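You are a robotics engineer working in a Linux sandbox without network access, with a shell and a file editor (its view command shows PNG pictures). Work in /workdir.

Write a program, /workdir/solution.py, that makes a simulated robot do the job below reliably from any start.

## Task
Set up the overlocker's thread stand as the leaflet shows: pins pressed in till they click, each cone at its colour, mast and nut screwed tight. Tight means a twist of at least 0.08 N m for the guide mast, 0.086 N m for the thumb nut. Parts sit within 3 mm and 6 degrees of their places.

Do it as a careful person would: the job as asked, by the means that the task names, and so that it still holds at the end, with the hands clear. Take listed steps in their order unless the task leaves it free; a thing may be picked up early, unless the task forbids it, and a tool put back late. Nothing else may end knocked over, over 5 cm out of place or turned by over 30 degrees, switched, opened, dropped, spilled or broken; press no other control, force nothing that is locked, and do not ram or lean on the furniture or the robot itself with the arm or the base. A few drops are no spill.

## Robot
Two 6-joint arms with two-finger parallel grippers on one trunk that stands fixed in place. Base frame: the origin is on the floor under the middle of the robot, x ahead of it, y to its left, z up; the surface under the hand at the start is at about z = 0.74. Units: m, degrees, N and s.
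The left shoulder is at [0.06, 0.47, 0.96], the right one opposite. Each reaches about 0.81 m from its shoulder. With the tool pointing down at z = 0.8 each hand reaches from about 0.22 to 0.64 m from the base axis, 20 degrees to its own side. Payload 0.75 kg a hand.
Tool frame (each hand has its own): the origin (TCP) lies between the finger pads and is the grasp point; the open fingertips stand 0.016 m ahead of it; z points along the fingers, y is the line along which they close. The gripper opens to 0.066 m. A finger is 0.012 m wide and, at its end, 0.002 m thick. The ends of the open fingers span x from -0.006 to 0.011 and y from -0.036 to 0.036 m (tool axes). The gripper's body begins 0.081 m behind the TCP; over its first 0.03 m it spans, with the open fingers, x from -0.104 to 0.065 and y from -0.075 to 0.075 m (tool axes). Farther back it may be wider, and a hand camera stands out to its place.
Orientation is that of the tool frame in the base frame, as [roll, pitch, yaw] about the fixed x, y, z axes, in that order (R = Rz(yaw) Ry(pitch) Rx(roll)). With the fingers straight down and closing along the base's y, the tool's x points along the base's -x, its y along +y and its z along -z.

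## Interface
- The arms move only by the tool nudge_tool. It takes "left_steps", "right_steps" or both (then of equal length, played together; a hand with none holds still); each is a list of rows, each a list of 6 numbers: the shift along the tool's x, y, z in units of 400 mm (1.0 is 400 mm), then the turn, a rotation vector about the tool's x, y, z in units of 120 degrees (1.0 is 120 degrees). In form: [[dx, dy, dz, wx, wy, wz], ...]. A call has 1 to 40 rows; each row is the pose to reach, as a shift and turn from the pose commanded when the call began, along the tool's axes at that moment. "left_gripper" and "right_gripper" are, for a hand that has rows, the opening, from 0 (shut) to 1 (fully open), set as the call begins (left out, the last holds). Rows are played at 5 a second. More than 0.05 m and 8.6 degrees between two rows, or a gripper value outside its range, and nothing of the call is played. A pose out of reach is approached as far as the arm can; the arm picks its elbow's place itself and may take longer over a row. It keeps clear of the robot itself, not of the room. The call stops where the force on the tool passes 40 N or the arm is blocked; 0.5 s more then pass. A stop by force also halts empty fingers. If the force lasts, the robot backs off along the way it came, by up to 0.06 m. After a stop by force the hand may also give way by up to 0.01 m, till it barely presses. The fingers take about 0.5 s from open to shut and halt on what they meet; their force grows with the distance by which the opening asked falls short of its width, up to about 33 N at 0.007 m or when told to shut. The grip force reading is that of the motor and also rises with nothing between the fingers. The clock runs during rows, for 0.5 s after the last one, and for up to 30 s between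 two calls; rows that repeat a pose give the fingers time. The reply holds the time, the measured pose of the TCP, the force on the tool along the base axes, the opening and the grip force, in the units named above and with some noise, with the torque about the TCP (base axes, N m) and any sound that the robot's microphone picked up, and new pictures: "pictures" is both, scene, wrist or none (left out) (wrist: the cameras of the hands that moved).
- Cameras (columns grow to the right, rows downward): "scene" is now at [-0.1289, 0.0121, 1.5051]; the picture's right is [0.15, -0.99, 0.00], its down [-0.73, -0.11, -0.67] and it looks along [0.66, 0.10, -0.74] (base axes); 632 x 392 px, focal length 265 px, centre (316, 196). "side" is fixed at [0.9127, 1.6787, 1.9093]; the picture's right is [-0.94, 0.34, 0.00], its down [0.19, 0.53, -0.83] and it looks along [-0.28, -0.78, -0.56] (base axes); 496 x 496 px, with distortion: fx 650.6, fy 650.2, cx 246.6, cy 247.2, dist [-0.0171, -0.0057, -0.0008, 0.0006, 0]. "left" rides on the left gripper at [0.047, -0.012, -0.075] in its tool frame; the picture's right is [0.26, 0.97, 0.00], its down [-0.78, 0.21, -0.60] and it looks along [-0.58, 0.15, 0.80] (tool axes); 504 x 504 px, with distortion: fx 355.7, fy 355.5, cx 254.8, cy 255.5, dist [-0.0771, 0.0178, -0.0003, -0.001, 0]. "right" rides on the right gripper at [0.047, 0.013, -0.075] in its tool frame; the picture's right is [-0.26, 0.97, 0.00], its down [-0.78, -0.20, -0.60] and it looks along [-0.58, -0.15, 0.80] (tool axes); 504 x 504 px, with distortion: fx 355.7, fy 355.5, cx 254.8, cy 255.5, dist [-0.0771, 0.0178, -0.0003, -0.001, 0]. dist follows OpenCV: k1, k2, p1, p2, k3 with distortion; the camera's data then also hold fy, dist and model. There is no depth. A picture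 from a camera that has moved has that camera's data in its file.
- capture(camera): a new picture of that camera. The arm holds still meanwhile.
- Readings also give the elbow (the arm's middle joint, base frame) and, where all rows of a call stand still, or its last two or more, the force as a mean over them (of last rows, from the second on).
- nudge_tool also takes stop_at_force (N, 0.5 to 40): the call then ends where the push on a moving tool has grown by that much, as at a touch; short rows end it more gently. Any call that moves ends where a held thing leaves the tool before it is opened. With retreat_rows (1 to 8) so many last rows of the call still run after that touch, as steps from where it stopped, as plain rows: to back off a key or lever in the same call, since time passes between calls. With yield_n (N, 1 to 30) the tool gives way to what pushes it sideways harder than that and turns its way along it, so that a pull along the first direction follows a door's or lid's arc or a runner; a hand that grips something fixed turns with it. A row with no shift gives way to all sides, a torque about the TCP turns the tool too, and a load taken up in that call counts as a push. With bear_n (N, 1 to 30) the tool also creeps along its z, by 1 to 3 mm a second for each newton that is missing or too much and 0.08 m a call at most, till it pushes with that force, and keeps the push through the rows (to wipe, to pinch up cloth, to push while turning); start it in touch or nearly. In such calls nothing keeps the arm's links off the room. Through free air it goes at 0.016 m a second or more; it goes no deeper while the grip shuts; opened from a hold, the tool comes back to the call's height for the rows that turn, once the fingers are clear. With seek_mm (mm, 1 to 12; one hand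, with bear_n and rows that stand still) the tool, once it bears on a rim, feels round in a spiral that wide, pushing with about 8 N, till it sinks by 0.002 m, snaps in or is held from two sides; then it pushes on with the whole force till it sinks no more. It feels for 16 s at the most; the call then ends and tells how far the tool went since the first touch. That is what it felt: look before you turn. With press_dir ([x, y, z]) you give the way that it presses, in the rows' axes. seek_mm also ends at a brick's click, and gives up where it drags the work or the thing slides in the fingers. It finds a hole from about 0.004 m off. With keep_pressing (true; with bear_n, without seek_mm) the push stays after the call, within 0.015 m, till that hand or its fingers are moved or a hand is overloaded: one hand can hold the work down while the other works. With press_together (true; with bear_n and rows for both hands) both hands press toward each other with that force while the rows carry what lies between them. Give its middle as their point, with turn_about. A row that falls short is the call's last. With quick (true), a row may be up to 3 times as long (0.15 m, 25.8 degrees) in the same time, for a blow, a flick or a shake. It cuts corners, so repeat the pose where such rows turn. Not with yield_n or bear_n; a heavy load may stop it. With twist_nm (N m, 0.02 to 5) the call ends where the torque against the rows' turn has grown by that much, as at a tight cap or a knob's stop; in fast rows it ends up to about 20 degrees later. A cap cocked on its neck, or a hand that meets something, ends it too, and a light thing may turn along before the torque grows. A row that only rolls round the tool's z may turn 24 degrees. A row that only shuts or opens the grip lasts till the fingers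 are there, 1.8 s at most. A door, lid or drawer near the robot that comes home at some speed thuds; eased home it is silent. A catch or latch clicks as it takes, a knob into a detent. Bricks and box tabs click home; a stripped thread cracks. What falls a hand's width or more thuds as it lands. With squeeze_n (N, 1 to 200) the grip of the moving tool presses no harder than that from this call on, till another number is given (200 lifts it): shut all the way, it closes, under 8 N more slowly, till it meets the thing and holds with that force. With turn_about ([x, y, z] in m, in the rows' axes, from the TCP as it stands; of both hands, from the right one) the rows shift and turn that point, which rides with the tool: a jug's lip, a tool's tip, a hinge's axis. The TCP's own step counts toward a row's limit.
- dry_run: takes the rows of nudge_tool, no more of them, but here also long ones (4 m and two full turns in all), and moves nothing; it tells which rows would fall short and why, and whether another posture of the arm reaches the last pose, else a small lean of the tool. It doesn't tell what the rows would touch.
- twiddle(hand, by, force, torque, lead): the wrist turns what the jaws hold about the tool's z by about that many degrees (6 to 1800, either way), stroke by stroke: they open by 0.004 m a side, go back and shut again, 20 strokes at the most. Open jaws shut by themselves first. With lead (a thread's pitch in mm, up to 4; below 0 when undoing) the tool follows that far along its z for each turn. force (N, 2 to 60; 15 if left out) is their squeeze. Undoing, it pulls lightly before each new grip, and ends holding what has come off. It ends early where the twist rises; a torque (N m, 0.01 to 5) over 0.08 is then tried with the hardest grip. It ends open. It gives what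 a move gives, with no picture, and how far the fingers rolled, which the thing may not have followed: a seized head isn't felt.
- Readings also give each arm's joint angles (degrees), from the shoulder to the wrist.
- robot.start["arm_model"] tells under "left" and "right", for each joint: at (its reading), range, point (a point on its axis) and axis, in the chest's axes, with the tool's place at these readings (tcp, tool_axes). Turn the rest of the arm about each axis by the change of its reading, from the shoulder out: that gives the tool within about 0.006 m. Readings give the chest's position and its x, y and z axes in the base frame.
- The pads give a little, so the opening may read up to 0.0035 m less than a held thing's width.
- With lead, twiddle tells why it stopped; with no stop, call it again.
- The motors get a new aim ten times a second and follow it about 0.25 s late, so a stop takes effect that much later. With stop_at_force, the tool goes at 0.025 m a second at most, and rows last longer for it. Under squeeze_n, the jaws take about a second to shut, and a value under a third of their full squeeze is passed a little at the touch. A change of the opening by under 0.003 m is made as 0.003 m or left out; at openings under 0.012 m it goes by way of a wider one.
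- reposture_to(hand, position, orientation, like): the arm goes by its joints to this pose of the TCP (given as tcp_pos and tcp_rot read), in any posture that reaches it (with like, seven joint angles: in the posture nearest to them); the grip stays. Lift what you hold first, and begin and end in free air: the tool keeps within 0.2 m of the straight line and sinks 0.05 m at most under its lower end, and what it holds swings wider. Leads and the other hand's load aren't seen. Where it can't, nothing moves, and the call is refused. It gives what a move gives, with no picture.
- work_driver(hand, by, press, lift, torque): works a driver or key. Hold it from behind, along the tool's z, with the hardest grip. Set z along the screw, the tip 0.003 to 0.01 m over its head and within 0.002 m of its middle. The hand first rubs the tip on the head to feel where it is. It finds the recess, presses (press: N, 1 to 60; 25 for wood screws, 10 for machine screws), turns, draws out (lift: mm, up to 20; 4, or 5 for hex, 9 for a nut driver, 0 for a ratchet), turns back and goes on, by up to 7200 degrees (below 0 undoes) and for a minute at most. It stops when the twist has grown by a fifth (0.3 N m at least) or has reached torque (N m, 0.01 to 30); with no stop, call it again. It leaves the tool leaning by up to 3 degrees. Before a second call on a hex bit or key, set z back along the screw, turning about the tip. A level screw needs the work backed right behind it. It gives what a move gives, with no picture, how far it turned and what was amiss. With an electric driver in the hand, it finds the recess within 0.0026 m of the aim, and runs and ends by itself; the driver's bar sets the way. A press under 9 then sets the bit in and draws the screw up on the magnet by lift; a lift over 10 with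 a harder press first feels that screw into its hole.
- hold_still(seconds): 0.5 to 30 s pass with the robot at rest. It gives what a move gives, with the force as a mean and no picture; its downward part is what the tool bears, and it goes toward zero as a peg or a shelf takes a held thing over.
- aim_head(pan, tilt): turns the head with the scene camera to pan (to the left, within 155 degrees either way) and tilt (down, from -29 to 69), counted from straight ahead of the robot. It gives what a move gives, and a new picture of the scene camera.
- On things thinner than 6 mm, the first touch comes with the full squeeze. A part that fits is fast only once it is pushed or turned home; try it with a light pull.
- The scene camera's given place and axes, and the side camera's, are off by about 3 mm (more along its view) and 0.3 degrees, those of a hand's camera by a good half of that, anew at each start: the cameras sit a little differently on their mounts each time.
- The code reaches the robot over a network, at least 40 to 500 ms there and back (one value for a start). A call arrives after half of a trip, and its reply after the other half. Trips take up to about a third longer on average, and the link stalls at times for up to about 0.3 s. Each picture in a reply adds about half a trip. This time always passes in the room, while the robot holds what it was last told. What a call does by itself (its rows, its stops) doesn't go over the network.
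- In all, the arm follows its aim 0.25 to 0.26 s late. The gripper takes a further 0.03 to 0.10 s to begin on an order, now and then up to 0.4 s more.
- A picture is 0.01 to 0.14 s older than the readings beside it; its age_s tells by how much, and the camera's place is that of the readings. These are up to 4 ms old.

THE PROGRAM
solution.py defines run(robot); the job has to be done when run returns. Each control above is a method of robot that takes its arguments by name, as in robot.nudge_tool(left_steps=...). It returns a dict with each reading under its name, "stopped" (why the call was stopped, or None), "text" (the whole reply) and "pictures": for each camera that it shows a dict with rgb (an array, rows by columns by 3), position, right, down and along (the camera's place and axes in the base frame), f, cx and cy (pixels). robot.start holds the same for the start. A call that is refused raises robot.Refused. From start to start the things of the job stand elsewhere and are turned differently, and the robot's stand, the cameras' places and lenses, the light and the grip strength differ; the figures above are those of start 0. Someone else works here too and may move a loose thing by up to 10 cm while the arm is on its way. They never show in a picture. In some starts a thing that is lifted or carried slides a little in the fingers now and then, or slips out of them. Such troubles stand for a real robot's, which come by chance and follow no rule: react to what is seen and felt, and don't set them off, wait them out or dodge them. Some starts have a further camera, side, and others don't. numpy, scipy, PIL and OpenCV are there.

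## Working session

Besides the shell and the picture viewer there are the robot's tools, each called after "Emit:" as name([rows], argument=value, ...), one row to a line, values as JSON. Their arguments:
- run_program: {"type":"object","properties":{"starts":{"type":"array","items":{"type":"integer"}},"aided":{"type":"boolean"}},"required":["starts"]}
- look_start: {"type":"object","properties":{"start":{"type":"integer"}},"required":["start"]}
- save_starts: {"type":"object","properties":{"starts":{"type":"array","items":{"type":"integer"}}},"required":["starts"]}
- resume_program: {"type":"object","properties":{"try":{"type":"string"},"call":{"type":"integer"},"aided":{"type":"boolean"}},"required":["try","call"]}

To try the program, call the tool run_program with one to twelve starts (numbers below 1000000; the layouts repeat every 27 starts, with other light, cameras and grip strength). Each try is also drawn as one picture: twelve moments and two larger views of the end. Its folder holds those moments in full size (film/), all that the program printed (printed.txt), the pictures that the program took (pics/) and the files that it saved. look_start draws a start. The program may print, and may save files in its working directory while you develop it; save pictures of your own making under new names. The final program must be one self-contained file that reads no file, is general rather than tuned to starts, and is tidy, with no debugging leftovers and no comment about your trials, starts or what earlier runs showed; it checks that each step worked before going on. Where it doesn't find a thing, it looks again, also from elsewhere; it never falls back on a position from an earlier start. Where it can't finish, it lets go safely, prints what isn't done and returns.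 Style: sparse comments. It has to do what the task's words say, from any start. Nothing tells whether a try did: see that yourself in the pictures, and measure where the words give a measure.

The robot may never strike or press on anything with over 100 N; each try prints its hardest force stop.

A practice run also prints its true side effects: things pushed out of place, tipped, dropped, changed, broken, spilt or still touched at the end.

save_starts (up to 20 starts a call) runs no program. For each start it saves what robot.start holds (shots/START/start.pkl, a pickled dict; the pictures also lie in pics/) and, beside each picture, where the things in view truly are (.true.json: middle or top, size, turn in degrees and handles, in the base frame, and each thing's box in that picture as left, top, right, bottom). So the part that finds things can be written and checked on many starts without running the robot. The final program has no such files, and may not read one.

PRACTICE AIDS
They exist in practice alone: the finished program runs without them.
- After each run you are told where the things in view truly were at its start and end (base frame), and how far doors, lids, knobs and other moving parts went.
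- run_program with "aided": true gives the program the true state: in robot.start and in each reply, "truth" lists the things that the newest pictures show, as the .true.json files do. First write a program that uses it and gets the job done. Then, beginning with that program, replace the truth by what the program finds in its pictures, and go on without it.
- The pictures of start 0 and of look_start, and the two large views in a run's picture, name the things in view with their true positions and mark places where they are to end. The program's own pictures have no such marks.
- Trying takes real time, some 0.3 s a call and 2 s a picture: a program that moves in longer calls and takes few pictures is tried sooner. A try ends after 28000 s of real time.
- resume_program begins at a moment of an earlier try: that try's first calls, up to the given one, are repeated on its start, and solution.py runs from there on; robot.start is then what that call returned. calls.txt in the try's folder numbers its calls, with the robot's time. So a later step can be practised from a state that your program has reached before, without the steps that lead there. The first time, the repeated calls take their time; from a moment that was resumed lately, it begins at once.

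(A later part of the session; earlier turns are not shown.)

```bash
cd /workdir && cat src/a_geom.py src/b_arm.py src/c_view.py src/d_parts.py
```

```text
"""Sets up an overlocker's thread stand in the leaflet's order, with two arms and their hand cameras."""
from collections import Counter, namedtuple
from copy import copy
from functools import partial
from itertools import product

import cv2
import numpy as np
from scipy.spatial import ConvexHull
from scipy.spatial.transform import Rotation

TABLE = 0.74
UP = np.array([0.0, 0.0, 1.0])
RAD = np.pi / 180


class Trouble(Exception):
    """A step did not work."""


# ---------------------------------------------------------------- geometry

def rx(a):
    c, s = np.cos(a), np.sin(a)
    return np.array([[1, 0, 0], [0, c, -s], [0, s, c]])


def ry(a):
    c, s = np.cos(a), np.sin(a)
    return np.array([[c, 0, s], [0, 1, 0], [-s, 0, c]])


def rz(a):
    c, s = np.cos(a), np.sin(a)
    return np.array([[c, -s, 0], [s, c, 0], [0, 0, 1]])


def turn(w):
    return cv2.Rodrigues(np.asarray(w, float))[0]


def turn_of(R):
    return Rotation.from_matrix(R).as_rotvec()


def cross(a, b):
    a, b = np.asarray(a), np.asarray(b)
    return a[..., [1, 2, 0]] * b[..., [2, 0, 1]] - a[..., [2, 0, 1]] * b[..., [1, 2, 0]]


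def norm(v):
    return np.linalg.norm(v, axis=-1)


def unit(v):
    v = np.asarray(v, float)
    return v / (norm(v)[..., None] + 1e-12)


def first(option):
    return option[0]


def wrap(a):
    return (a + np.pi) % (2 * np.pi) - np.pi


class Pose:
    def __init__(self, p=(0, 0, 0), R=None):
        self.p = np.array(p, float)
        self.R = np.eye(3) if R is None else R

    def __matmul__(self, other):
        return Pose(self.p + self.R @ other.p, self.R @ other.R)

    def __call__(self, points):
        return np.asarray(points, float) @ self.R.T + self.p

    def inv(self):
        return Pose(-self.R.T @ self.p, self.R.T)

    def moved(self, shift, w=None):
        return Pose(self.p + shift, self.R if w is None else turn(w) @ self.R)

    def to(self, other):
        """Shift and turn, in the outer axes, that lead to the other pose."""
        return np.r_[other.p - self.p, turn_of(other.R @ self.R.T)]

    def toward(self, other, share):
        d = self.to(other) * share
        return self.moved(d[:3], d[3:])

    @property
    def axis(self):
        return self.R[:, 2]

    @property
    def yaw(self):
        return np.arctan2(self.R[1, 0], self.R[0, 0])

    @property
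    def lean(self):
        return np.arccos(np.clip(self.R[2, 2], -1, 1))


def placed(pose, balls):
    return np.c_[pose(balls[:, :3]), balls[:, 3]]


def flat(x, y, yaw=0.0, z=TABLE):
    return Pose((x, y, z), rz(yaw))


def tool_axes(heading, tilt, roll=0.0):
    """Fingers down, raised by tilt toward the heading; at roll 0 the camera is on the lower side."""
    return rz(heading) @ ry(-tilt) @ np.diag([-1.0, 1.0, -1.0]) @ rz(roll)


# ---------------------------------------------------------------- arms

UPPER_ARM = np.array([0.05955, 0.0, 0.3])
FOREARM = 0.3
WRIST = 0.2
FLANGE = np.array([[0.0, 0, 1], [0, 1, 0], [-1, 0, 0]])
JOINT_LOW = np.array([-120, -70, 24, -150, -95, -170]) * RAD
JOINT_HIGH = np.array([120, 68, 160, 150, 118, 170]) * RAD
OPEN = 0.066
PAD = np.array([0.004, 0.0, 0.0135])
# Corners of a finger, with y counted from its tip; then the hand's body as boxes.
FINGER = np.array([(x, y, z) for z, xs, ys in ((0.016, (-0.001, 0.009), (0, 0.002)), (-0.03, (-0.022, 0.02), (0.005, 0.02)),
                                               (-0.042, (-0.029, 0.028), (0.006, 0.026)), (-0.075, (-0.029, 0.028), (0.006, 0.03)))
                   for x in xs for y in ys])
BODY = np.array([[(-0.024, -0.075, -0.1), (0.024, 0.075, -0.072)], [(0.02, -0.028, -0.1), (0.066, 0.028, -0.066)],
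                 [(-0.116, -0.028, -0.14), (-0.02, 0.028, -0.092)], [(-0.04, -0.032, -0.23), (0.03, 0.032, -0.09)]])
STIFFNESS = np.array([170, 120, 330, 80, 110, 12])
# Each joint's sag and dead band: a fixed part, and a part per metre of the hand's lever.
SAG = np.array([[0, -0.25, 0.29, 0, 0, 0], [0, 3.34, 0.29, 5.6, 3.4, 0]]) * RAD
FRICTION = np.array([[0.1, 0.28, 0.42, 0.13, 0.23, 0.19], [0, 1.72, 0, 0, 0, 0]]) * RAD
# Calibration of an arm: joint offsets, then shift and turn of the camera, then of the arm's foot.
CAL_SPREAD = np.r_[np.array([0.5, 0.5, 0.6, 1.8, 1.8, 1.8]) * RAD,
                   [0.002] * 3, [0.2 * RAD] * 3, [0.002] * 3, [0.3 * RAD] * 3]


class Arm:
    """Kinematics of one arm. Joint angles are always as read; poses are true ones unless called read."""

    def __init__(self, name, start):
        self.name = name
        self.side = 1 if name == "left" else -1
        self.shoulder = np.array(start["arm_model"][name]["point"][1]) + start["chest position"]
        self.shoulder = self.shoulder.round(3)
        self.cal = np.zeros(18)
        self.read(start)
        self.aim = self.chain(self.q)[0]
        self.mount = self.aim.inv() @ camera_pose(start["pictures"][name])
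        self.bias, self.way, self.unsure = np.zeros((2, 6)), np.zeros(6), True
        self.held = self.hold = None
        self.wood = np.array([0.26, -0.36])

    def chain(self, q):
        """Nominal tool pose, and the joints' places and axes."""
        s = self.side
        R1 = rz(-s * q[0])
        R2 = R1 @ ry(q[1])
        R3 = R2 @ ry(q[2] - np.pi / 2)
        R4 = R3 @ rx(-s * q[3])
        R5 = R4 @ ry(q[4])
        R6 = R5 @ rx(-s * q[5])
        elbow = self.shoulder + R2 @ UPPER_ARM
        wrist = elbow + R3[:, 0] * FOREARM
        places = np.array([self.shoulder, self.shoulder, elbow, wrist, wrist, wrist])
        axes = np.array([-s * UP, R1[:, 1], R1[:, 1], -s * R3[:, 0], R4[:, 1], -s * R5[:, 0]])
        return Pose(wrist + R6[:, 0] * WRIST, R6 @ FLANGE), places, axes

    def jacobian(self, q, point):
        _, places, axes = self.chain(q)
        return np.hstack([cross(axes, point - places), axes]).T

    def foot(self):
        return Pose(self.shoulder + self.cal[12:15], turn(self.cal[15:])) @ Pose(-self.shoulder)

    def pose(self, q=None):
        return self.foot() @ self.chain((self.q if q is None else q) + self.cal[:6])[0]

    def lens(self):
        return self.mount.moved(self.cal[6:9], self.cal[9:12])

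    def camera(self, q=None):
        return self.pose(q) @ self.lens()

    def camera_jacobian(self, q):
        tool = self.pose(q)
        p = tool(self.lens().p)
        J = np.zeros((6, 18))
        J[:, :6] = self.jacobian(q + self.cal[:6], p)
        J[:3, 6:9] = J[3:, 9:12] = tool.R
        J[:3, 12:15] = J[3:, 15:] = np.eye(3)
        J[:3, 15:] = cross(np.eye(3), p - self.shoulder).T
        return J

    def solve(self, pose, near=None):
        """Joint angles that put the tool at the pose, or None."""
        pose = self.foot().inv() @ pose
        d = pose.p - pose.axis * WRIST - self.shoulder
        heading, out, far, upper = np.arctan2(d[1], d[0]), np.hypot(d[0], d[1]), norm(d), norm(UPPER_ARM)
        c = (upper ** 2 + far ** 2 - FOREARM ** 2) / (2 * upper * far)
        if c >= 1:
            return None
        q1 = np.pi / 2 - np.arctan2(d[2], out) - np.arccos(c) - np.arctan2(UPPER_ARM[0], UPPER_ARM[2])
        elbow = ry(q1) @ UPPER_ARM
        dip = np.arctan2(elbow[2] - d[2], out - elbow[0])
        M = (rz(heading) @ ry(dip)).T @ pose.R @ FLANGE.T
        q3, q4, q5 = np.arctan2(M[1, 0], -M[2, 0]), np.arccos(np.clip(M[0, 0], -1, 1)), np.arctan2(M[0, 1], M[0, 2])
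        s = self.side
        q = np.array([-s * heading, q1, dip + np.pi / 2 - q1, -s * q3, q4, -s * q5]) - self.cal[:6]
        if near is not None:
            q[[3, 5]] = near[[3, 5]] + wrap(q[[3, 5]] - near[[3, 5]])
        return q if (q > JOINT_LOW).all() and (q < JOINT_HIGH).all() else None

    def read(self, reply):
        """Takes in a reply; the rounded joint angles are sharpened with the tool's pose."""
        n = self.name
        q = np.delete(reply[n + "_joint angles"], 2) * RAD
        told = Pose(reply[n + "_tcp_pos"], Rotation.from_euler("xyz", reply[n + "_tcp_rot"], degrees=True).as_matrix())
        weight = np.r_[[3.5] * 3, [0.8] * 3]
        J = self.jacobian(q, told.p) * weight[:, None]
        self.q = q + np.linalg.solve(J.T @ J + np.eye(6), J.T @ (self.chain(q)[0].to(told) * weight))
        self.opening = reply[n + "_opening"]
        self.force = np.array(reply[n + "_contact_force"])

    def heading(self, point):
        return np.arctan2(point[1] - self.shoulder[1], point[0] - self.shoulder[0])

    def aimed(self, point, heading, tilt, distance, roll=0.0, above=0.0):
        """Tool pose from which the camera sees the point at that distance, just clear of the fingertips."""
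        R = tool_axes(heading, tilt, roll)
        sight = unit(np.array([0.0, 0.0, 0.016]) - self.mount.p + [0.03 + above, self.mount.p[1] * 0.6, 0])
        return Pose(point - R @ (self.mount.p + sight * distance), R)

    def line(self, goal, step=0.02, q=None):
        """Joint angles along a straight line to the goal, or None."""
        q = self.q if q is None else q
        start = self.pose(q)
        d = start.to(goal)
        n = int(max(norm(d[:3]) / step, norm(d[3:]) / (5 * RAD))) + 1
        path = []
        for k in range(1, n + 1):
            nxt = self.solve(start.toward(goal, k / n), q)
            if nxt is None or np.abs(nxt - q).max() > 25 * RAD:
                return None
            path.append(q := nxt)
        return path

    def sweep(self, goal, q=None, step=0.035):
        """Joint angles along a straight line in joint space, easing in and out."""
        q = self.q if q is None else q
        places = np.array([self.chain(q + (goal - q) * k / 4)[0].p for k in range(5)])
        n = int(max(norm(np.diff(places, axis=0)).sum() / step, np.abs(goal - q).max() / (6.5 * RAD))) + 1
        if n > 2:
            share = np.cumsum(np.r_[0.5, np.ones(n - 1), 0.5]) / n
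        else:
            share = np.arange(1, n + 1) / n
        return [q + (goal - q) * s for s in share]

    def lag(self, q, way):
        """How far the joints rest from their command, having last moved the given way."""
        load = -self.jacobian(q, self.chain(q)[0]([0, 0, -0.1]))[2]
        sag = SAG[0] + SAG[1] * load + self.bias[0]
        return sag - way * (FRICTION[0] + FRICTION[1] * np.abs(load) + self.bias[1])

    def give(self, q, force):
        """How far the joints must be led for the tool to push with this force."""
        return force @ self.jacobian(q, self.chain(q)[0].p)[:3] / STIFFNESS

    def lead(self, path):
        """Commands for a path, and which joints it moves."""
        steps = np.diff(np.vstack([self.q, path]), axis=0)
        moved = np.abs(steps).sum(0) > 0.04 * RAD
        commands = []
        for q, step in zip(path, steps):
            self.way = np.where(moved & (np.abs(step) > 1e-5), np.sign(step), self.way)
            commands.append(q - self.lag(q, self.way))
        return commands, moved

    def learn(self, goal, moved):
        """Corrects the lag by where the joints came to rest."""
        miss = np.clip(self.q - goal, -1.5 * RAD, 1.5 * RAD) * moved
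        self.bias[0] += miss * (1 if self.unsure else 0.4)
        self.bias[1] = np.clip(self.bias[1] - (0 if self.unsure else 0.1) * miss * self.way, -0.1 * RAD, 0.4 * RAD)
        self.unsure = False

    def lose_aim(self):
        """After a stop the robot takes the measured pose for the commanded one."""
        self.aim, self.unsure = self.chain(self.q)[0], True
        self.bias[0] = 0

    def rows(self, commands):
        """Rows for nudge_tool, with steps put in where two commands lie too far apart."""
        poses, last = [], self.aim
        for q in commands:
            pose = self.chain(q)[0]
            d = last.to(pose)
            n = int(max(norm(d[:3]) / 0.049, norm(d[3:]) / (8.4 * RAD))) + 1
            poses += [last.toward(pose, k / n) for k in range(1, n + 1)]
            last = pose
        return poses

    def steps(self, poses):
        rows = [self.aim.inv() @ pose for pose in poses]
        return [np.r_[r.p / 0.4, turn_of(r.R) / (120 * RAD)].tolist() for r in rows]


def camera_pose(picture):
    u, _, v = np.linalg.svd(np.array([picture["right"], picture["down"], picture["along"]]).T)
    return Pose(picture["position"], u @ v)


# ---------------------------------------------------------------- pictures

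class View:
    """A picture, with the pose of its camera worked out from the arm's current calibration."""

    def __init__(self, picture, arm=None):
        self.rgb = picture["rgb"]
        self.K = np.array([[picture["f"], 0, picture["cx"]], [0, picture.get("fy", picture["f"]), picture["cy"]], [0, 0, 1]])
        self.dist = np.array(picture.get("dist", np.zeros(5)), float)
        self.arm = arm
        self.pose = camera_pose(picture)
        self.maps = {}
        if arm:
            self.q, self.opening = arm.q.copy(), arm.opening
            self.update()

    def update(self):
        self.pose = self.arm.camera(self.q)

    def project(self, points):
        c = (np.asarray(points, float) - self.pose.p) @ self.pose.R
        xy = np.clip(c[..., :2] / np.maximum(c[..., 2:], 1e-3), -1.5, 1.5)
        x, y = xy[..., 0], xy[..., 1]
        r2 = x * x + y * y
        k1, k2, p1, p2, k3 = self.dist
        g = 1 + r2 * (k1 + r2 * (k2 + r2 * k3))
        u = x * g + 2 * p1 * x * y + p2 * (r2 + 2 * x * x)
        v = y * g + p1 * (r2 + 2 * y * y) + 2 * p2 * x * y
        return np.stack([self.K[0, 0] * u + self.K[0, 2], self.K[1, 1] * v + self.K[1, 2]], -1)

    def rays(self, pixels):
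        pixels = np.asarray(pixels, float)
        xy = cv2.undistortPoints(pixels.reshape(-1, 1, 2), self.K, self.dist).reshape(pixels.shape)
        return unit(np.concatenate([xy, np.ones_like(xy[..., :1])], -1) @ self.pose.R.T)

    def on_level(self, pixels, z):
        d = self.rays(pixels)
        return self.pose.p + d * ((z - self.pose.p[2]) / np.minimum(d[..., 2], -1e-3))[..., None]

    def map(self, kind):
        if kind not in self.maps:
            self.maps[kind] = np.ascontiguousarray(MAPS[kind](self), np.float32)
        return self.maps[kind]

    def without(self, points):
        """A copy in which all is left out that lies behind the points' outline."""
        view, free = copy(self), self.map("free").copy()
        outline = cv2.convexHull(self.project(points).astype(np.int32))
        cv2.polylines(cv2.fillConvexPoly(free, outline, 0), [outline], True, 0, int(0.01 * self.K[0, 0] / norm(points[0] - self.pose.p)))
        view.maps = {"free": free}
        return view

    def sample(self, kind, pixels):
        grid = pixels.reshape(-1, 2).astype(np.float32)
        n = len(grid)
        grid = np.resize(grid, (n // 1024 + 1, 1024, 2))
        image = self.map(kind)
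        out = cv2.remap(image, grid, None, cv2.INTER_LINEAR, borderValue=0)
        return out.reshape(grid.shape[0] * 1024, -1)[:n].reshape(pixels.shape[:-1] + image.shape[2:])


def free_map(view):
    """1 where the picture is not covered by the hand's own fingers."""
    free = np.ones(view.rgb.shape[:2], np.uint8)
    tool = view.arm.pose(view.q)
    for side in (1, -1):
        outline = view.project(tool((FINGER[:12] + [0, view.opening / 2, 0]) * [1, side, 1]))
        border, foot = len(free) * (0.5 + 0.6 * side), view.project(tool([0.02, side * (view.opening / 2 + 0.005), -0.06]))
        outline = np.vstack([outline, foot, [border, outline[8:, 1].min()], [border, 2 * len(free)]])
        cv2.fillConvexPoly(free, cv2.convexHull(outline.round().astype(np.int32)), 0)
    return cv2.erode(free, np.ones((7, 7), np.uint8), borderValue=0)


def table_tones(view):
    pixels = view.project(GRID[35:120:3, 45:-45:3] + UP * TABLE)
    return view.sample("log", pixels)[view.sample("free", pixels) > 0.9]


def tint_of(tones):
    return tones[..., [0, 2]] - tones[..., 1:2]


def tone_map(view):
    """Redness, blueness and brightness of each pixel against the table's wood."""
    tones = table_tones(view)
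    wood = tones[norm(tint_of(tones) - view.arm.wood) < 0.07, 1]
    level = np.median(wood) if len(wood) > 20 else 4.9
    return np.dstack([tint_of(view.map("log")) - view.arm.wood, view.map("log")[..., 1] - level])


def colour_map(name):
    low, high = np.array(TONES[name], np.float32).T
    return lambda view: np.clip(np.minimum(view.map("tone") - low, high - view.map("tone")).min(2) * 15 + 0.5, 0, 1)


def grain_map(view):
    """The direction of edges as a doubled angle, longer the clearer the edge."""
    dx, dy = (cv2.Sobel(view.map("log"), cv2.CV_32F, *d, scale=0.125) for d in ((1, 0), (0, 1)))
    xx, xy, yy = (dx * dx).sum(2), (dx * dy).sum(2), (dy * dy).sum(2)
    return np.dstack([xx - yy, 2 * xy]) * (view.map("free") / (xx + yy + 0.005))[..., None]


TONES = {
    "yellow": ((-0.3, 0.28), (-5, -0.6), (-1.2, 1)), "green": ((-3, -0.6), (-1, 0.05), (-1.8, 1)),
    "red": ((0.62, 3), (-0.1, 1), (-3, 0.3)), "blue": ((-2, -0.3), (0.58, 2), (-2, 0.5)),
    "nut": ((0.16, 0.6), (-1, 0.03), (-0.7, 0.6)), "holder": ((-0.32, 0.02), (0.08, 0.45), (-3, -0.3)),
    "plastic": ((-0.38, -0.12), (0.17, 0.48), (0.05, 2)), "wood": ((-0.07, 0.08), (-0.14, 0.1), (-0.8, 0.8)),
}
MAPS = {
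    "free": free_map,
    "rgb": lambda v: cv2.GaussianBlur(v.rgb.astype(np.float32), (0, 0), 0.6),
    "log": lambda v: np.log(v.map("rgb") + 4),
    "white": lambda v: cv2.GaussianBlur(255 * (v.rgb.min(2) / 200) ** 1.6, (0, 0), 0.6),
    "tone": tone_map,
    "grain": lambda v: cv2.GaussianBlur(grain_map(v), (0, 0), 0.8),
    "busy": lambda v: norm(v.map("grain")) > 0.5,
    **{name: colour_map(name) for name in TONES},
}
CELL = 0.004
GRID = np.stack(np.meshgrid(np.arange(0.14, 0.84, CELL), np.arange(-0.68, 0.68, CELL), 0, indexing="ij"), -1)[:, :, 0]


def segment(a, b, n):
    """Points and tangents of an edge. Seen from the camera, the thing lies to the tangent's left."""
    a, b = np.array(a, float), np.array(b, float)
    return np.hstack([a + ((np.arange(n) + 0.5) / n)[:, None] * (b - a), np.tile(unit(b - a), (n, 1))])


def circle(centre, radius, n, way=1):
    a = (np.arange(n) + 0.5) * 2 * np.pi / n
    out = np.c_[np.cos(a), np.sin(a), np.zeros(n)]
    return np.hstack([centre + radius * out, way * cross(UP, out)])


def find_edges(view, kind, pose, edges, reach):
    """Looks across each edge of a model for the step in the map: pixels, inward normals, strengths."""
    points = pose(edges[:, :3])
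    u = view.project(points)
    t = unit(view.project(points + edges[:, 3:] @ pose.R.T * 1e-4) - u)
    n = np.c_[t[:, 1], -t[:, 0]]
    s = np.arange(-reach - 1, reach + 1.1, 0.5)
    line = u[:, None] + s[:, None] * n[:, None]
    level = sum(view.sample(kind, line + k * t[:, None]) for k in (-1, 0, 1)) / 3
    free = view.sample("free", line) > 0.99
    step, s = level[:, 4:] - level[:, :-4], s[2:-2]
    step = (norm(step) if step.ndim == 3 else step) * (free[:, 4:] & free[:, :-4])
    peak = (step[:, 1:-1] >= step[:, :-2]) & (step[:, 1:-1] > step[:, 2:]) & (step[:, :-2] * step[:, 2:] != 0)
    k = np.argmax(peak * step[:, 1:-1] * np.exp(-0.8 * (s[1:-1] / reach) ** 2), 1) + 1
    i = np.arange(len(k))
    a, b, c = step[i, k - 1], step[i, k], step[i, k + 1]
    offset = s[k] + 0.5 * np.clip(0.5 * (a - c) / np.minimum(a - 2 * b + c, -1e-6), -1, 1)
    ground = level[i, k + 2]
    ground = (norm(ground) if ground.ndim == 2 else np.abs(ground)) + 15
    return u + n * offset[:, None], n, np.maximum(b, 0) * peak[i, k - 1] / ground, free[:, len(s) // 2 + 2]


def search(model, views, pose, changes):
    """The pose, changed by the one of the given shifts and turns under which the model's edges show best."""
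    score, count = 0, 1
    for view in views:
        edges = model(pose.inv()(view.pose.p))[1]
        edges = edges[::len(edges) // 100 + 1]
        points = pose(edges[:, :3])
        t = unit(view.project(points + edges[:, 3:] @ pose.R.T * 1e-4) - view.project(points))
        across = np.c_[t[:, 1] ** 2 - t[:, 0] ** 2, -2 * t[:, 0] * t[:, 1]]
        pixels = view.project(points + changes[:, None, :3] + cross(changes[:, None, 3:], points - pose.p))
        score = score + (view.sample("grain", pixels) * across).sum((1, 2))
        count += view.sample("free", pixels).sum(1).max()
    best = changes[np.argmax(score)]
    return pose.moved(best[:3], best[3:]), np.max(score) / count


def lattice(*spans):
    """All combinations of changes; a span is (direction of six numbers, reach, step)."""
    steps = [np.arange(-int(reach / step), int(reach / step) + 1) * step for _, reach, step in spans]
    return np.stack(np.meshgrid(*steps), -1).reshape(-1, len(spans)) @ np.array([s[0] for s in spans], float)


class Fit:
    """Fits a thing's pose to the edges in some views. Spread is the prior's, in shift and turn."""

    def __init__(self, model, views, pose, spread, reaches=(8, 4, 2.5), faint=0.06):
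        prior, spread = pose, np.maximum(spread, 1e-6)
        for reach in reaches:
            found = []
            for view in views:
                kind, edges = model(pose.inv()(view.pose.p))
                pixels, normals, strength, shown = find_edges(view, kind, pose, edges, reach)
                found.append((view, edges[shown, :3], pixels[shown], normals[shown], strength[shown]))
            trust = np.concatenate([np.clip(f[4] / faint - 1, 0, 1) for f in found])
            for scale in (reach / 2, reach / 3, reach / 4, reach / 5):
                miss, J = self.misses(found, pose)
                scale = max(scale, 0.6)
                w = trust / (1 + (miss / scale) ** 2) ** 2
                self.info = J.T @ (J * w[:, None])
                pull = (2 * scale / spread) ** 2
                d = np.linalg.solve(self.info + np.diag(pull), pull * pose.to(prior) - J.T @ (w * miss))
                pose = pose.moved(d[:3], d[3:])
        miss = self.misses(found, pose)[0]
        good = (np.abs(miss) < 1) & (trust > 0.3)
        self.pose, self.count, self.share = pose, int(good.sum()), good.sum() / max(len(good), 1)
        self.rms = np.sqrt((miss[good] ** 2).sum() / max(self.count, 1))
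        self.doubt = np.sqrt(np.diag(np.linalg.inv(self.info + np.diag(1 / spread ** 2))))

    @staticmethod
    def misses(found, pose):
        misses, rows = [], []
        for view, local, pixels, normals, _ in found:
            points = pose(local)
            u = view.project(points[None] + np.vstack([np.zeros(3), np.eye(3) * 1e-5])[:, None])
            along = (u * normals).sum(-1)
            slope = (along[1:] - along[0]).T / 1e-5
            misses.append(along[0] - (pixels * normals).sum(-1))
            rows.append(np.hstack([slope, cross(points - pose.p, slope)]))
        return np.concatenate(misses), np.vstack(rows)


# ---------------------------------------------------------------- the parts, each with its origin under its middle

COLOURS = ("yellow", "green", "red", "blue")
BASE_TOP = 0.018
HOLES = np.array([[x, -0.016, BASE_TOP] for x in (-0.108, -0.036, 0.036, 0.108)])
STUD = np.array([0.0, 0.042, BASE_TOP])


def base_edges(inner):
    z = BASE_TOP
    edges = [segment((0.15, -0.06, z), (0.15, 0.06, z), 24), segment((0.15, 0.06, z), (-0.15, 0.06, z), 56),
             segment((-0.15, 0.06, z), (-0.15, -0.06, z), 24)]
    for a, b in np.r_[-0.15, np.c_[HOLES[:, 0] - 0.016, HOLES[:, 0] + 0.016].ravel(), 0.15].reshape(-1, 2):
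        edges.append(segment((a + 0.002, -0.06, z), (b - 0.002, -0.06, z), 7))
    for hole in HOLES if inner else ():
        a, b = hole[0] - 0.016, hole[0] + 0.016
        edges += [circle(hole, 0.0043, 14, -1), segment((a, -0.059, z), (a, -0.049, z), 4),
                  segment((a + 0.001, -0.048, z), (b - 0.001, -0.048, z), 8), segment((b, -0.049, z), (b, -0.059, z), 4)]
    return np.vstack(edges)


BASE_RIM, BASE_EDGES = base_edges(False), base_edges(True)


def base_rim(eye):
    return "white", BASE_RIM


def base_model(eye):
    return "white", BASE_EDGES


BAR = -0.058
GUIDE_TOP = 0.012
GUIDE_CORNERS = [(0.007, -0.011), (0.007, BAR + 0.008), (0.125, BAR + 0.008), (0.125, BAR - 0.008)]
GUIDE_CORNERS += [(-x, y) for x, y in GUIDE_CORNERS[::-1]]
HUB = circle(UP * GUIDE_TOP, 0.012, 24)
GUIDE_EDGES = np.vstack([segment((*b, GUIDE_TOP), (*a, GUIDE_TOP), int(norm(np.subtract(a, b)) / 0.005) + 2)
                         for a, b in zip(GUIDE_CORNERS, GUIDE_CORNERS[1:])]
                        + [HUB[HUB[:, 1] > -0.009], circle(UP * GUIDE_TOP, 0.0033, 12, -1)])

# The round parts: height and radius along the side, and the rims that show.
PROFILES = {
    "pin": [(0, 0.0025), (0.0017, 0.004), (0.0888, 0.004), (0.09, 0.0028)],
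    "mast": [(0, 0.011), (0.036, 0.011), (0.036, 0.0062), (0.195, 0.0062), (0.195, 0.0105), (0.2, 0.0105), (0.2, 0.0028), (0.224, 0.0028)],
    "holder": [(0, 0.028), (0.003, 0.028), (0.003, 0.0205), (0.032, 0.018), (0.034, 0.015)],
    "cone": [(0, 0.029), (0.092, 0.021), (0.092, 0.015), (0.105, 0.015)],
    "nut": [(0, 0.015), (0.018, 0.015), (0.018, 0.0125), (0.02, 0.0125)],
}
RIMS = {
    "pin": [(0.0017, 0.004), (0.0892, 0.0036)],
    "mast": [(0, 0.011), (0.036, 0.011), (0.195, 0.0105), (0.2, 0.0105), (0.2235, 0.0024)],
    "holder": [(0, 0.028), (0.003, 0.028), (0.034, 0.0044)],
    "cone": [(0, 0.029), (0.105, 0.015), (0.105, 0.012)],
    "nut": [(0, 0.015), (0.018, 0.015)],
}


def outline(kind, eye):
    """The edges of a round part that show from the eye."""
    profile = np.array(PROFILES[kind])
    edges = [circle(UP * z, r, int(10 + r * 800)) for z, r in RIMS[kind]]
    for (z0, r0), (z1, r1) in zip(profile, profile[1:]):
        if z1 - z0 > 0.01:
            c = (r0 + (r1 - r0) * (eye[2] - z0) / (z1 - z0)) / (np.hypot(eye[0], eye[1]) + 1e-6)
            for side in (1, -1) if abs(c) < 1 else ():
                out = rz(np.arctan2(eye[1], eye[0]) + side * np.arccos(c))[:, 0]
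                edges.append(segment(out * r0 + UP * z0, out * r1 + UP * z1, int(4 + (z1 - z0) / 0.006)))
    edges = np.vstack(edges)
    ray = edges[:, None, :3] + unit(eye - edges[:, :3])[:, None] * np.geomspace(0.0007, 0.15, 30)[:, None]
    inside = norm(ray[..., :2]) < np.interp(ray[..., 2], *profile.T, left=0, right=0) - 0.0002
    return edges[~inside.any(1)]


def balls_of(kind):
    """Balls (place, radius) that fill a part."""
    if kind == "base":
        return np.array([(x, y, 0.009, 0.01) for x in np.linspace(-0.142, 0.142, 21) for y in np.linspace(-0.052, 0.052, 9)]
                        + [(*STUD[:2], 0.028, 0.004)])
    if kind == "guide":
        return np.array([(x, BAR, 0.006, 0.009) for x in np.linspace(-0.118, 0.118, 21)]
                        + [(0, y, 0.006, 0.009) for y in np.linspace(-0.048, 0.004, 6)])
    z, r = np.array(PROFILES[kind]).T
    if r.max() < 0.012:
        heights = np.linspace(0.004, z[-1] - 0.002, int(z[-1] / 0.006))
        return np.c_[heights[:, None] * UP, np.interp(heights, z, r)]
    rings = [circle(UP * h, np.interp(h - 0.003, z, r) - 0.003, 12)[:, :3] for h in np.linspace(0.004, z[-1] - 0.003, int(z[-1] / 0.012) + 2)]
    return np.c_[np.vstack(rings), np.full(12 * len(rings), 0.004)]


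BALLS = {kind: balls_of(kind) for kind in ("base", "guide", *PROFILES)}


class Part:
    def __init__(self, kind, pose, colour=None):
        self.kind, self.pose, self.colour = kind, pose, colour
        self.seat = self.slot = None
        self.fast = False

    def __str__(self):
        return f"{self.colour} {self.kind}" if self.colour else self.kind

    def balls(self, pose=None):
        return placed(pose or self.pose, BALLS[self.kind])

    def model(self, eye):
        if self.kind in ("base", "guide"):
            return "white", BASE_EDGES if self.kind == "base" else GUIDE_EDGES
        return "rgb", outline(self.kind, eye)

    def above(self, height):
        """The model with only its edges above a height."""
        def model(eye):
            kind, edges = self.model(eye)
            return kind, edges[edges[:, 2] >= height]
        return model
```

```bash
cd /workdir && cat src/e_find.py src/f_plan.py src/g_hands.py
```

```text
# ---------------------------------------------------------------- finding

X, Y, Z, ROLL, PITCH, YAW = np.eye(6)
ON_TABLE = np.array([0.01, 0.01, 0.001, 0.003, 0.003, 0.1])
RACK_FLOOR, RACK_TOP = 0.006, 0.028


def level_map(views, kind, height):
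    """A map's mean over the views on a level above the table, and how many views show each cell."""
    total = count = 0
    for view in views:
        pixels = view.project(GRID + UP * (TABLE + height))
        free = view.sample("free", pixels) * np.minimum(1, 0.6 / norm(GRID + UP * TABLE - view.pose.p)) ** 2
        total, count = total + view.sample(kind, pixels) * free, count + free
    return (total / (count + 0.3)).astype(np.float32), count


def peaks(score, n, apart):
    score, found = score.copy(), []
    for _ in range(n):
        i = np.unravel_index(np.argmax(score), score.shape)
        found.append((score[i], GRID[i]))
        score[norm(GRID - GRID[i]) < apart] = -np.inf
    return found


def match(level, inside, around, reach, yaws=(0,)):
    """How well each cell is the origin of a shape that is set off from its surroundings, and the yaw of that."""
    cells = np.stack(np.meshgrid(*[np.arange(-int(reach / CELL), int(reach / CELL) + 1) * CELL] * 2, 0, indexing="ij"), -1)[:, :, 0]
    scores = []
    for yaw in yaws:
        x, y, _ = np.moveaxis(cells @ rz(yaw), -1, 0)
        a, b = inside(x, y), around(x, y)
        scores.append(cv2.filter2D(level, -1, (a / a.sum() - b / b.sum()).astype(np.float32), borderType=cv2.BORDER_CONSTANT))
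    return np.max(scores, 0), np.array(yaws)[np.argmax(scores, 0)]


def cell_of(point):
    return tuple(np.clip(np.round((np.array(point) - GRID[0, 0])[..., :2] / CELL).astype(int), 0, np.array(GRID.shape[:2]) - 1).T)


def shown(view, points):
    return view.sample("free", view.project(points)) > 0.9


def share_of(views, colour, points):
    """How much of the points has the colour, over the views that show them."""
    seen = [view.sample(colour, view.project(points))[shown(view, points)] for view in views]
    return np.concatenate(seen).sum() / (sum(map(len, seen)) + 1e-6)


def fit_base_freely(view, guess):
    """The base's pose in all six directions, as an uncalibrated camera sees it."""
    spread = np.r_[[0.03] * 3, [0.06] * 3]
    rough = Fit(base_rim, [view], guess, spread, (20, 12, 8))
    return Fit(base_model, [view], rough.pose, spread, (8, 5, 3, 2.5))


def sight_base(view, guess=None):
    """A good fit of the base in one view, or None."""
    guesses = [guess]
    if guess is None:
        def out(x, y):
            return np.maximum(abs(x) - 0.15, abs(y) - 0.06)
        level = level_map([view], "plastic", BASE_TOP)[0]
        score, yaws = match(level, lambda x, y: out(x, y) < -0.005, lambda x, y: abs(out(x, y) - 0.015) < 0.01, 0.19, np.arange(0, 180, 10) * RAD)
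        guesses = [flat(*p[:2], yaws[cell_of(p)]) for s, p in peaks(score, 2, 0.1) if s > 0.25]
    for guess in guesses:
        for pose in guess, guess @ Pose(R=rz(np.pi)):
            if shown(view, pose(BASE_EDGES[:, :3])).mean() > 0.5:
                fit = fit_base_freely(view, pose)
                labels = [share_of([view], c, fit.pose([hole - Y[:3] * 0.038])) for c, hole in zip(COLOURS, HOLES)]
                if fit.count > 110 and fit.share > 0.8 and sum(labels) > 1.5:
                    return fit
    return None


def calibrate(arms, sightings, bases):
    """Fits both arms' errors and the base's places to sightings (view, place, base in the camera, information)."""
    prior = 1 / np.r_[CAL_SPREAD, CAL_SPREAD, [0.05, 0.05, 0.3] * len(bases)] ** 2
    floor = np.diag(np.r_[[0.0002] * 3, [0.04 * RAD] * 3] ** 2)
    for round_ in range(8):
        state = np.r_[arms[0].cal, arms[1].cal, np.zeros(3 * len(bases))]
        H, g, misses = np.diag(prior), -prior * state, []
        for view, place, relative, info in sightings:
            view.update()
            seen = view.pose @ relative
            Jc = view.arm.camera_jacobian(view.q)
            Jc[:3] += cross(Jc[3:].T, seen.p - view.pose.p).T
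            J = np.zeros((6, len(prior)))
            k = 18 * arms.index(view.arm)
            J[:, k:k + 18] = Jc
            J[[0, 1, 5], 36 + 3 * place + np.arange(3)] = -1
            miss = seen.to(bases[place])
            W = np.linalg.inv((0.3 ** 2 * np.linalg.inv(info + np.eye(6)) + floor) * max(1, norm(relative.p) / 0.5) ** 4)
            misses.append(miss @ W @ miss / 6)
            W /= 1 + (misses[-1] / 4 if round_ > 2 else 0)
            H += J.T @ W @ J
            g += J.T @ W @ miss
        d = np.linalg.solve(H, g)
        arms[0].cal, arms[1].cal = arms[0].cal + d[:18], arms[1].cal + d[18:36]
        bases = [b.moved(np.r_[e[:2], 0], UP * e[2]) for b, e in zip(bases, d[36:].reshape(-1, 3))]
    return bases, np.array(misses)


def locate(part, views, reach, model=None):
    """Fits a part that stands on the table or in the rack, starting from where it was thought to be."""
    views = [view for view in views if shown(view, part.balls()[:, :3]).mean() > 0.25]
    if not views:
        return None
    views = sorted(views, key=lambda view: norm(view.pose.p - part.pose.p))[:5]
    step = max(reach / 12, norm(views[0].pose.p - part.pose.p) / 250)
    spread, pose = ON_TABLE, part.pose
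    racked = part.kind in ("pin", "mast")
    model = model or (part.above(RACK_TOP - RACK_FLOOR + 0.002) if racked else part.model)
    pose = search(model, views, pose, lattice((X, reach, step), (Y, reach, step)))[0]
    if racked:
        lean = step / PROFILES[part.kind][-1][0]
        pose = search(model, views, pose, lattice((ROLL + Y * 0.02, 6 * lean, lean), (PITCH - X * 0.02, 6 * lean, lean),
                                                  (X, 2 * step, step), (Y, 2 * step, step)))[0]
        spread = np.array([0.003, 0.003, 0.001, 0.04, 0.04, 0.1])
    if part.kind == "guide":
        pose = search(model, views, pose, lattice((X, 2 * step, step), (Y, 2 * step, step), (Z, 0.014, 0.0035), (YAW, 0.06, 0.02)))[0]
        spread = np.array([0.01, 0.01, 0.01, 0.15, 0.1, 0.1])
    return Fit(model, views, pose, spread, (6, 4, 2.5) if part.kind == "guide" else (3, 2.5))


def rod_map(views, radius, heights):
    """Where an upright rod's two sides show."""
    total = count = 0
    cells = GRID.astype(np.float32)
    for view in views:
        side = unit(cross(cells - view.pose.p, UP)) * radius
        for height in heights:
            points = cells + UP * (TABLE + height)
            pixels = view.project(points)
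            t, wide = unit(view.project(points + UP * 0.002) - pixels), view.project(points + side) - pixels
            across = np.stack([t[..., 1] ** 2 - t[..., 0] ** 2, -2 * t[..., 0] * t[..., 1]], -1)
            weight = view.sample("free", pixels) * np.minimum(1, 0.5 / norm(points - view.pose.p)) ** 2
            total = total + weight * np.minimum(*[(view.sample("grain", pixels + k * wide) * across).sum(-1) for k in (1, -1)])
            count = count + weight
    return total / (count + len(heights))


def candidates(views, kind, colour, n):
    """The likeliest places of a kind of part, as (score, pose)."""
    if kind == "guide":
        def out(x, y):
            return np.minimum(np.maximum(abs(x) - 0.125, abs(y - BAR) - 0.008), np.maximum(abs(x) - 0.008, abs(y + 0.02) - 0.032))
        score, yaws = match(level_map(views, "plastic", 0.018)[0], lambda x, y: out(x, y) < 0,
                            lambda x, y: abs(out(x, y) - 0.016) < 0.008, 0.17, np.arange(0, 360, 5) * RAD)
        return [(s, flat(*p[:2], yaws[cell_of(p)], TABLE + 0.006)) for s, p in peaks(score, n, 0.04)]
    if kind in ("pin", "mast"):
        score = rod_map(views, 0.004, (0.04, 0.06, 0.08)) if kind == "pin" else rod_map(views, 0.0062, (0.08, 0.13, 0.18))
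        return [(s, flat(*p[:2], 0, TABLE + RACK_FLOOR)) for s, p in peaks(score, n, 0.024)]
    height, inner, outer = {"cone": (0.05, 0.022, 0.045), "holder": (0.012, 0.02, 0.04), "nut": (0.012, 0.012, 0.024)}[kind]
    score, _ = match(level_map(views, colour or kind, height)[0], lambda x, y: np.hypot(x, y) < inner,
                     lambda x, y: abs(np.hypot(x, y) - outer) < 0.005, outer + 0.006)
    return [(s, flat(*p[:2])) for s, p in peaks(score, n, 2 * inner)]


# ---------------------------------------------------------------- planning

FINGER_PLANES = np.unique(ConvexHull(FINGER).equations.round(6), axis=0)
BODY_CORNERS = np.array([[box[i, 0], box[j, 1], box[k, 2]] for box in BODY for i, j, k in np.ndindex(2, 2, 2)])
HAND_BALLS = np.array([(0, y, -0.086, 0.03) for y in np.linspace(-0.06, 0.06, 5)] + [(0.04, 0, -0.083, 0.036)]
                      + [(x, 0, -0.116, 0.036) for x in (-0.09, -0.05)] + [(0, 0, z, 0.042) for z in (-0.13, -0.17, -0.21)])
FINGER_BALLS = np.array([(0.004, 0.002, 0.008, 0.009), (0.002, 0.006, -0.01, 0.016), (0, 0.014, -0.04, 0.03)])


FINGER_POINTS = np.vstack([FINGER[:-4] + (FINGER[4:] - FINGER[:-4]) * k for k in (0, 0.33, 0.67, 1)])
# The robot keeps its hands off its own platform, whose upper front edge runs along y through this x and z.
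PLATFORM = np.array([0.18, 0.836])


def off_platform(arm, q, opening):
    points = np.vstack([BODY_CORNERS, *[(FINGER_POINTS + [0, opening / 2, 0]) * [1, side, 1] for side in (1, -1)]])
    return (arm.chain(q)[0](points)[:, ::2] - PLATFORM).max(1).min()


def arm_balls(arm):
    tool, (_, _, elbow, wrist, _, _) = arm.pose(), arm.chain(arm.q)[1]
    fingers = [(FINGER_BALLS + [0, arm.opening / 2, 0, 0]) * [1, side, 1, 1] for side in (1, -1)]
    links = np.vstack([np.linspace(wrist, elbow, 8), np.linspace(elbow, arm.shoulder, 6)])
    return np.vstack([placed(tool, np.vstack([HAND_BALLS, *fingers])), np.c_[links, np.full(len(links), 0.05)]])


def strain(q):
    """The cost of a posture: near full stretch, a straight wrist and the joints' ends, the arm obeys badly."""
    margin = np.minimum(q - JOINT_LOW, JOINT_HIGH - q)[[0, 1, 3, 4, 5]]
    short = np.r_[(62 * RAD - q[2]) / (10 * RAD), (30 * RAD - q[4]) / (8 * RAD), (10 * RAD - margin) / (5 * RAD), q[2] / (8 * RAD) - 17]
    return (np.maximum(short, 0) ** 2).sum() + (q[3] / (60 * RAD)) ** 2 + (q[5] / (200 * RAD)) ** 2


class Space:
    """The room an arm has: balls to keep clear of, and balls that only its fingers may touch."""

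    def __init__(self, arm, balls, touch=np.zeros((0, 4))):
        self.arm, self.balls = arm, np.vstack([balls, touch])
        self.firm = np.arange(len(self.balls)) < len(balls)

    def gap(self, q, opening, load=None):
        """The least distance of the hand, the forearm or a load's balls from the table or anything on it."""
        tool = self.arm.pose(q)
        tips = tool.p[2] + (FINGER[:, ::2] @ tool.R[2, ::2]).min() - abs(tool.R[2, 1]) * (opening / 2 + 0.004)
        gaps = [self.apart(q, opening), tool(BODY_CORNERS)[:, 2].min() - TABLE, 3 * (tips - TABLE),
                3 * off_platform(self.arm, q, opening)]
        if load is not None:
            load = placed(tool, load[::len(load) // 40 + 1])
            near = self.balls[self.firm & (norm(self.balls[:, :3] - load[:, :3].mean(0)) < 0.18 + self.balls[:, 3])]
            gaps += [(norm(load[:, None, :3] - near[:, :3]) - load[:, 3:] - near[:, 3]).min(initial=1), (load[:, 2] - load[:, 3]).min() - TABLE]
        return min(gaps)

    def apart(self, q, opening):
        """The least distance of the hand or the forearm from the balls; the fingers' counts double."""
        tool, (elbow, wrist) = self.arm.pose(q), self.arm.chain(q)[1][2:4]
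        points, radii = self.balls[:, :3], self.balls[:, 3]
        along = np.clip((points - wrist) @ (elbow - wrist) / FOREARM ** 2, 0, 1)
        gaps = [(norm(points - wrist - along[:, None] * (elbow - wrist)) - radii).min() - 0.042]
        p = (points - tool.p) @ tool.R
        near = norm(p + Z[:3] * 0.08) < 0.23 + radii
        if near.any():
            p, r = p[near], radii[near]
            outside = np.maximum(np.abs(p[:, None] - BODY.mean(1)) - (BODY[:, 1] - BODY[:, 0]) / 2, 0)
            p[:, 1] = np.abs(p[:, 1]) - opening / 2
            finger = (p @ FINGER_PLANES[:, :3].T + FINGER_PLANES[:, 3]).max(1) - r
            gaps += [(norm(outside).min(1) - r).min(), 2 * finger[self.firm[near]].min(initial=1)]
        return min(gaps)

    def cost(self, poses, opening, near=None):
        """How awkward it is to take these poses one after another; infinite if it can't be done."""
        joints = []
        for pose in poses:
            joints.append(near := self.arm.solve(pose, near))
            if near is None:
                return np.inf
        gap = min(self.gap(q, opening) for q in joints)
        return max(map(strain, joints)) + (max(0.025 - gap, 0) / 0.008) ** 2 if gap > 0.004 else np.inf

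    def route(self, goal, opening, load=None):
        """A joint path to the goal pose that keeps clear. With a load the hand keeps its tilt on the way."""
        arm, rng = self.arm, np.random.default_rng(0)
        ends = [arm.q, arm.solve(goal)]
        if ends[1] is None or self.gap(ends[1], opening, load) < 0:
            raise Trouble("a place is out of reach")
        margins = [min(0.8 * g, g - 0.002) for g in (self.gap(q, opening, load) for q in ends)]

        def far(a, b):
            return np.abs(a - b) @ [0.4, 0.4, 0.3, 0.15, 0.15, 0.08]

        def leg(a, b):
            path = arm.sweep(b, a) if load is None else arm.line(arm.pose(b), 0.025, a)
            if path is None or far(path[-1], b) > 0.001:
                return None
            for q in rng.permutation([q for u, v in zip([a] + path, path) for q in ((u + v) / 2, v)]):
                need = min(0.03, *(margin + 0.08 * far(q, end) for margin, end in zip(margins, ends)))
                if q[2] > max(145 * RAD, ends[0][2], ends[1][2]) or self.gap(q, opening, load) < need:
                    return None
            return path

        def shortened(vias):
            for k in range(len(vias) - 1, 0, -1):
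                if path := leg(vias[0], vias[k]):
                    return path + shortened(vias[k:])
            return []

        if path := leg(*ends):
            return path
        trees = [[ends[:1]], [ends[1:]]]
        for k in range(3000):
            side = int(len(trees[0]) > len(trees[1])) if k % 3 else k % 2
            vias = trees[side][int(len(trees[side]) * rng.uniform() ** 2)]
            pose = arm.pose(vias[-1])
            back = unit((arm.shoulder - pose.p) * [1, 1, 0]) * 0.02 + UP * 0.04 - pose.axis * 0.02
            q = arm.solve(pose.moved((back + rng.normal(0, 0.04, 3)) * rng.uniform(0.4, 2), UP * rng.normal(0, min(k / 100, 0.5))))
            if q is not None and strain(q) < max(6, strain(vias[-1])) and leg(vias[-1], q):
                trees[side].append(vias + [q])
                for rest in sorted(trees[1 - side], key=lambda rest: far(rest[-1], q) + 0.1 * len(rest))[:3]:
                    chain = (vias + [q] + rest[::-1])[::1 - 2 * side]
                    if leg(q, rest[-1]) and (path := shortened(chain)) and far(path[-1], ends[1]) < 0.001:
                        return path
        raise Trouble("there is no clear way")

    def hidden(self, eye, points, balls):
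        """The share of the points that the balls hide from the eye."""
        ways, to = unit(points - eye), balls[:, :3] - eye
        along = ways @ to.T
        off = (to ** 2).sum(1) - along ** 2
        return ((off < (balls[:, 3] + 0.002) ** 2) & (along > 0) & (along < norm(points - eye)[:, None] - 0.008)).any(1).mean()

    def viewpoint(self, points, distance, opening, screens, other=None, pitch=45 * RAD):
        """A tool pose whose camera sees the points past the screens, if possible across the line from another eye."""
        arm, point, options = self.arm, points.mean(0), []
        for heading in arm.heading(point) + np.arange(-90, 91, 15) * RAD:
            for tilt in np.arange(-15, 46, 10) * RAD:
                for far in (1, 1.3, 1.7):
                    pose = arm.aimed(point, heading, tilt, distance * far)
                    q = arm.solve(pose)
                    if q is not None:
                        sight = unit(point - pose(arm.mount.p))
                        cost = 0.3 * strain(q) + 3 * (far - 1) + ((np.arcsin(-sight[2]) - pitch) / (20 * RAD)) ** 2 + 0.5 * np.abs(q - arm.q).max()
                        options.append((cost + (0 if other is None else 8 * (sight @ unit(point - other)) ** 2), q, pose))
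        best = np.inf, None
        for cost, q, pose in sorted(options, key=first):
            if cost < best[0] and self.gap(q, opening) > 0.03:
                cost += 12 * self.hidden(pose(arm.mount.p), points, screens)
                best = min(best, (cost, pose), key=first)
        return best[1]


# For each kind: height of the grip, width there, opening before, squeeze, best tilt, lift off its place, way down to its seat.
Handling = namedtuple("Handling", "height width opening squeeze tilt lift drop")
HANDLING = {
    "mast": Handling(0.135, 0.0124, 0.036, 200, 45, 0.04, 0.014),
    "pin": Handling(0.074, 0.008, 0.024, 200, 35, 0.04, 0.014),
    "holder": Handling(0.021, 0.038, 0.058, 15, 15, 0.03, 0.076),
    "cone": Handling(0.076, 0.045, 0.066, 14, 25, 0.03, 0.073),
    "guide": Handling(0.008, 0.014, 0.034, 200, 0, 0.04, 0.024),
    "nut": Handling(0.012, 0.03, 0.05, 15, 0, 0.03, 0.012),
}
HEADINGS = np.arange(-180, 180, 12) * RAD
APPROACH = 0.045


def grips(kind):
    """Ways to hold a part, as (cost, tool pose in the part's axes)."""
    how = HANDLING[kind]
    spots = [(UP * how.height, 0.0, 0)]
    if kind == "guide":
        spots = [((0, -0.035, how.height), h * RAD, 0) for h in (90, -90)]
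        spots += [((x, BAR, how.height), h * RAD, 2) for x in (-0.021, 0.021) for h in (0, 180)]
    return [(extra + ((tilt - how.tilt) / 20) ** 2, Pose(point, tool_axes(heading, tilt * RAD)) @ Pose(-PAD))
            for point, heading, extra in spots for tilt in range(-35, 56, 5 if kind == "guide" else 10)]


def best_turn(space, kind, grip, pose, rise):
    """The cheapest tool pose for a grip on a part at the pose, which the hand also rises from."""
    best = np.inf, None
    for heading in (0,) if kind == "guide" else HEADINGS:
        tool = pose @ Pose(R=rz(heading)) @ grip
        poses = [tool, tool.moved(-tool.axis * APPROACH), tool.moved(UP * rise)]
        best = min(best, (space.cost(poses, HANDLING[kind].opening), tool), key=first)
    return best
# ---------------------------------------------------------------- moving

class Hands:
    """Plays motions and keeps the arms' state up to date."""

    def __init__(self, robot):
        self.robot = robot
        self.left, self.right = self.arms = [Arm(name, robot.start) for name in ("left", "right")]
        self.reply = robot.start

    def other(self, arm):
        return self.left if arm is self.right else self.right

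    def take(self, reply):
        self.reply = reply
        for arm in self.arms:
            arm.read(reply)
            if arm.held:
                arm.held.pose = arm.pose() @ arm.hold

    def send(self, poses, **options):
        """Plays rows to the given commanded poses. Returns whether the call was stopped or fell short."""
        self.take(self.robot.nudge_tool(**{arm.name + "_steps": arm.steps(p) for arm, p in poses.items()}, **options))
        stopped = bool(self.reply["stopped"]) or "out of reach" in self.reply["text"]
        for arm, p in poses.items():
            arm.aim = p[-1]
            if stopped:
                arm.lose_aim()
        return stopped

    def play(self, commands, **options):
        """Sends joint commands, a list for each arm. Returns whether it stopped early."""
        poses = {arm: arm.rows(c) for arm, c in commands.items()}
        n = max(map(len, poses.values()))
        poses = {arm: p + p[-1:] * (n - len(p)) for arm, p in poses.items()}
        return any(self.send({arm: p[k:k + 40] for arm, p in poses.items()}, **options) for k in range(0, n, 40))

    def follow(self, paths, learn=True, rest=3, **options):
        """Runs joint paths with sag and friction allowed for."""
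        led = {arm: arm.lead(path) for arm, path in paths.items()}
        stopped = self.play({arm: c + c[-1:] * rest for arm, (c, _) in led.items()}, **options)
        if learn and not stopped:
            for arm, path in paths.items():
                arm.learn(path[-1], led[arm][1])
        return stopped

    def shift(self, arm, by, rows=2):
        """Moves the commanded pose without turning it."""
        if self.send({arm: [arm.aim.moved(by)] * rows}):
            raise Trouble("the hand was stopped")

    def creep(self, arm, point, goal, way, beyond=0.0):
        """Leads a point of the tool along a way to the goal, in short steps that each undo the drift of the last.

        It then goes on for the distance beyond without steering. Returns how far the point is past the goal."""
        waist, led = -arm.side * arm.way[0], (arm.pose()(point) - goal) @ way
        while True:
            miss = goal - arm.pose()(point)
            ahead = miss @ way
            note("      creep", miss * 1e3, round(led * 1e3, 1))  #D
            if ahead + beyond < 0.0007 or led > beyond + 0.0025:
                return -ahead
            step = min(ahead + beyond + 0.0003, 0.002)
            by, drift = way * step, miss - way * ahead
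            if ahead > 0.0007 or not beyond:
                by += 0.6 * drift
                across = rz(arm.heading(goal))[:, 1]
                if by @ across * waist < -0.0002:
                    waist = -waist
                    by += across * waist * 0.0015
            self.shift(arm, by * min(1, 0.02 / norm(by)))
            led = step + (-ahead if ahead > 0.003 else led)

    def grip(self, arm, width, wait=4, **options):
        self.send({arm: [arm.aim] * wait}, **{arm.name + "_gripper": min(width / OPEN, 1.0)}, **options)

    def look(self, arm):
        return View(self.robot.capture(camera=arm.name)["pictures"][arm.name], arm)

    def regain_aim(self, arm, q):
        """Goes to the joint angles by an absolute command, so that the commanded pose is known again."""
        pose = arm.chain(q)[0]
        self.take(self.robot.reposture_to(hand=arm.name, position=pose.p.tolist(), like=np.insert(q / RAD, 2, 0).tolist(),
                                          orientation=Rotation.from_matrix(pose.R).as_euler("xyz", degrees=True).tolist()))
        arm.aim, arm.unsure = pose, False
        arm.bias[0] = 0
```

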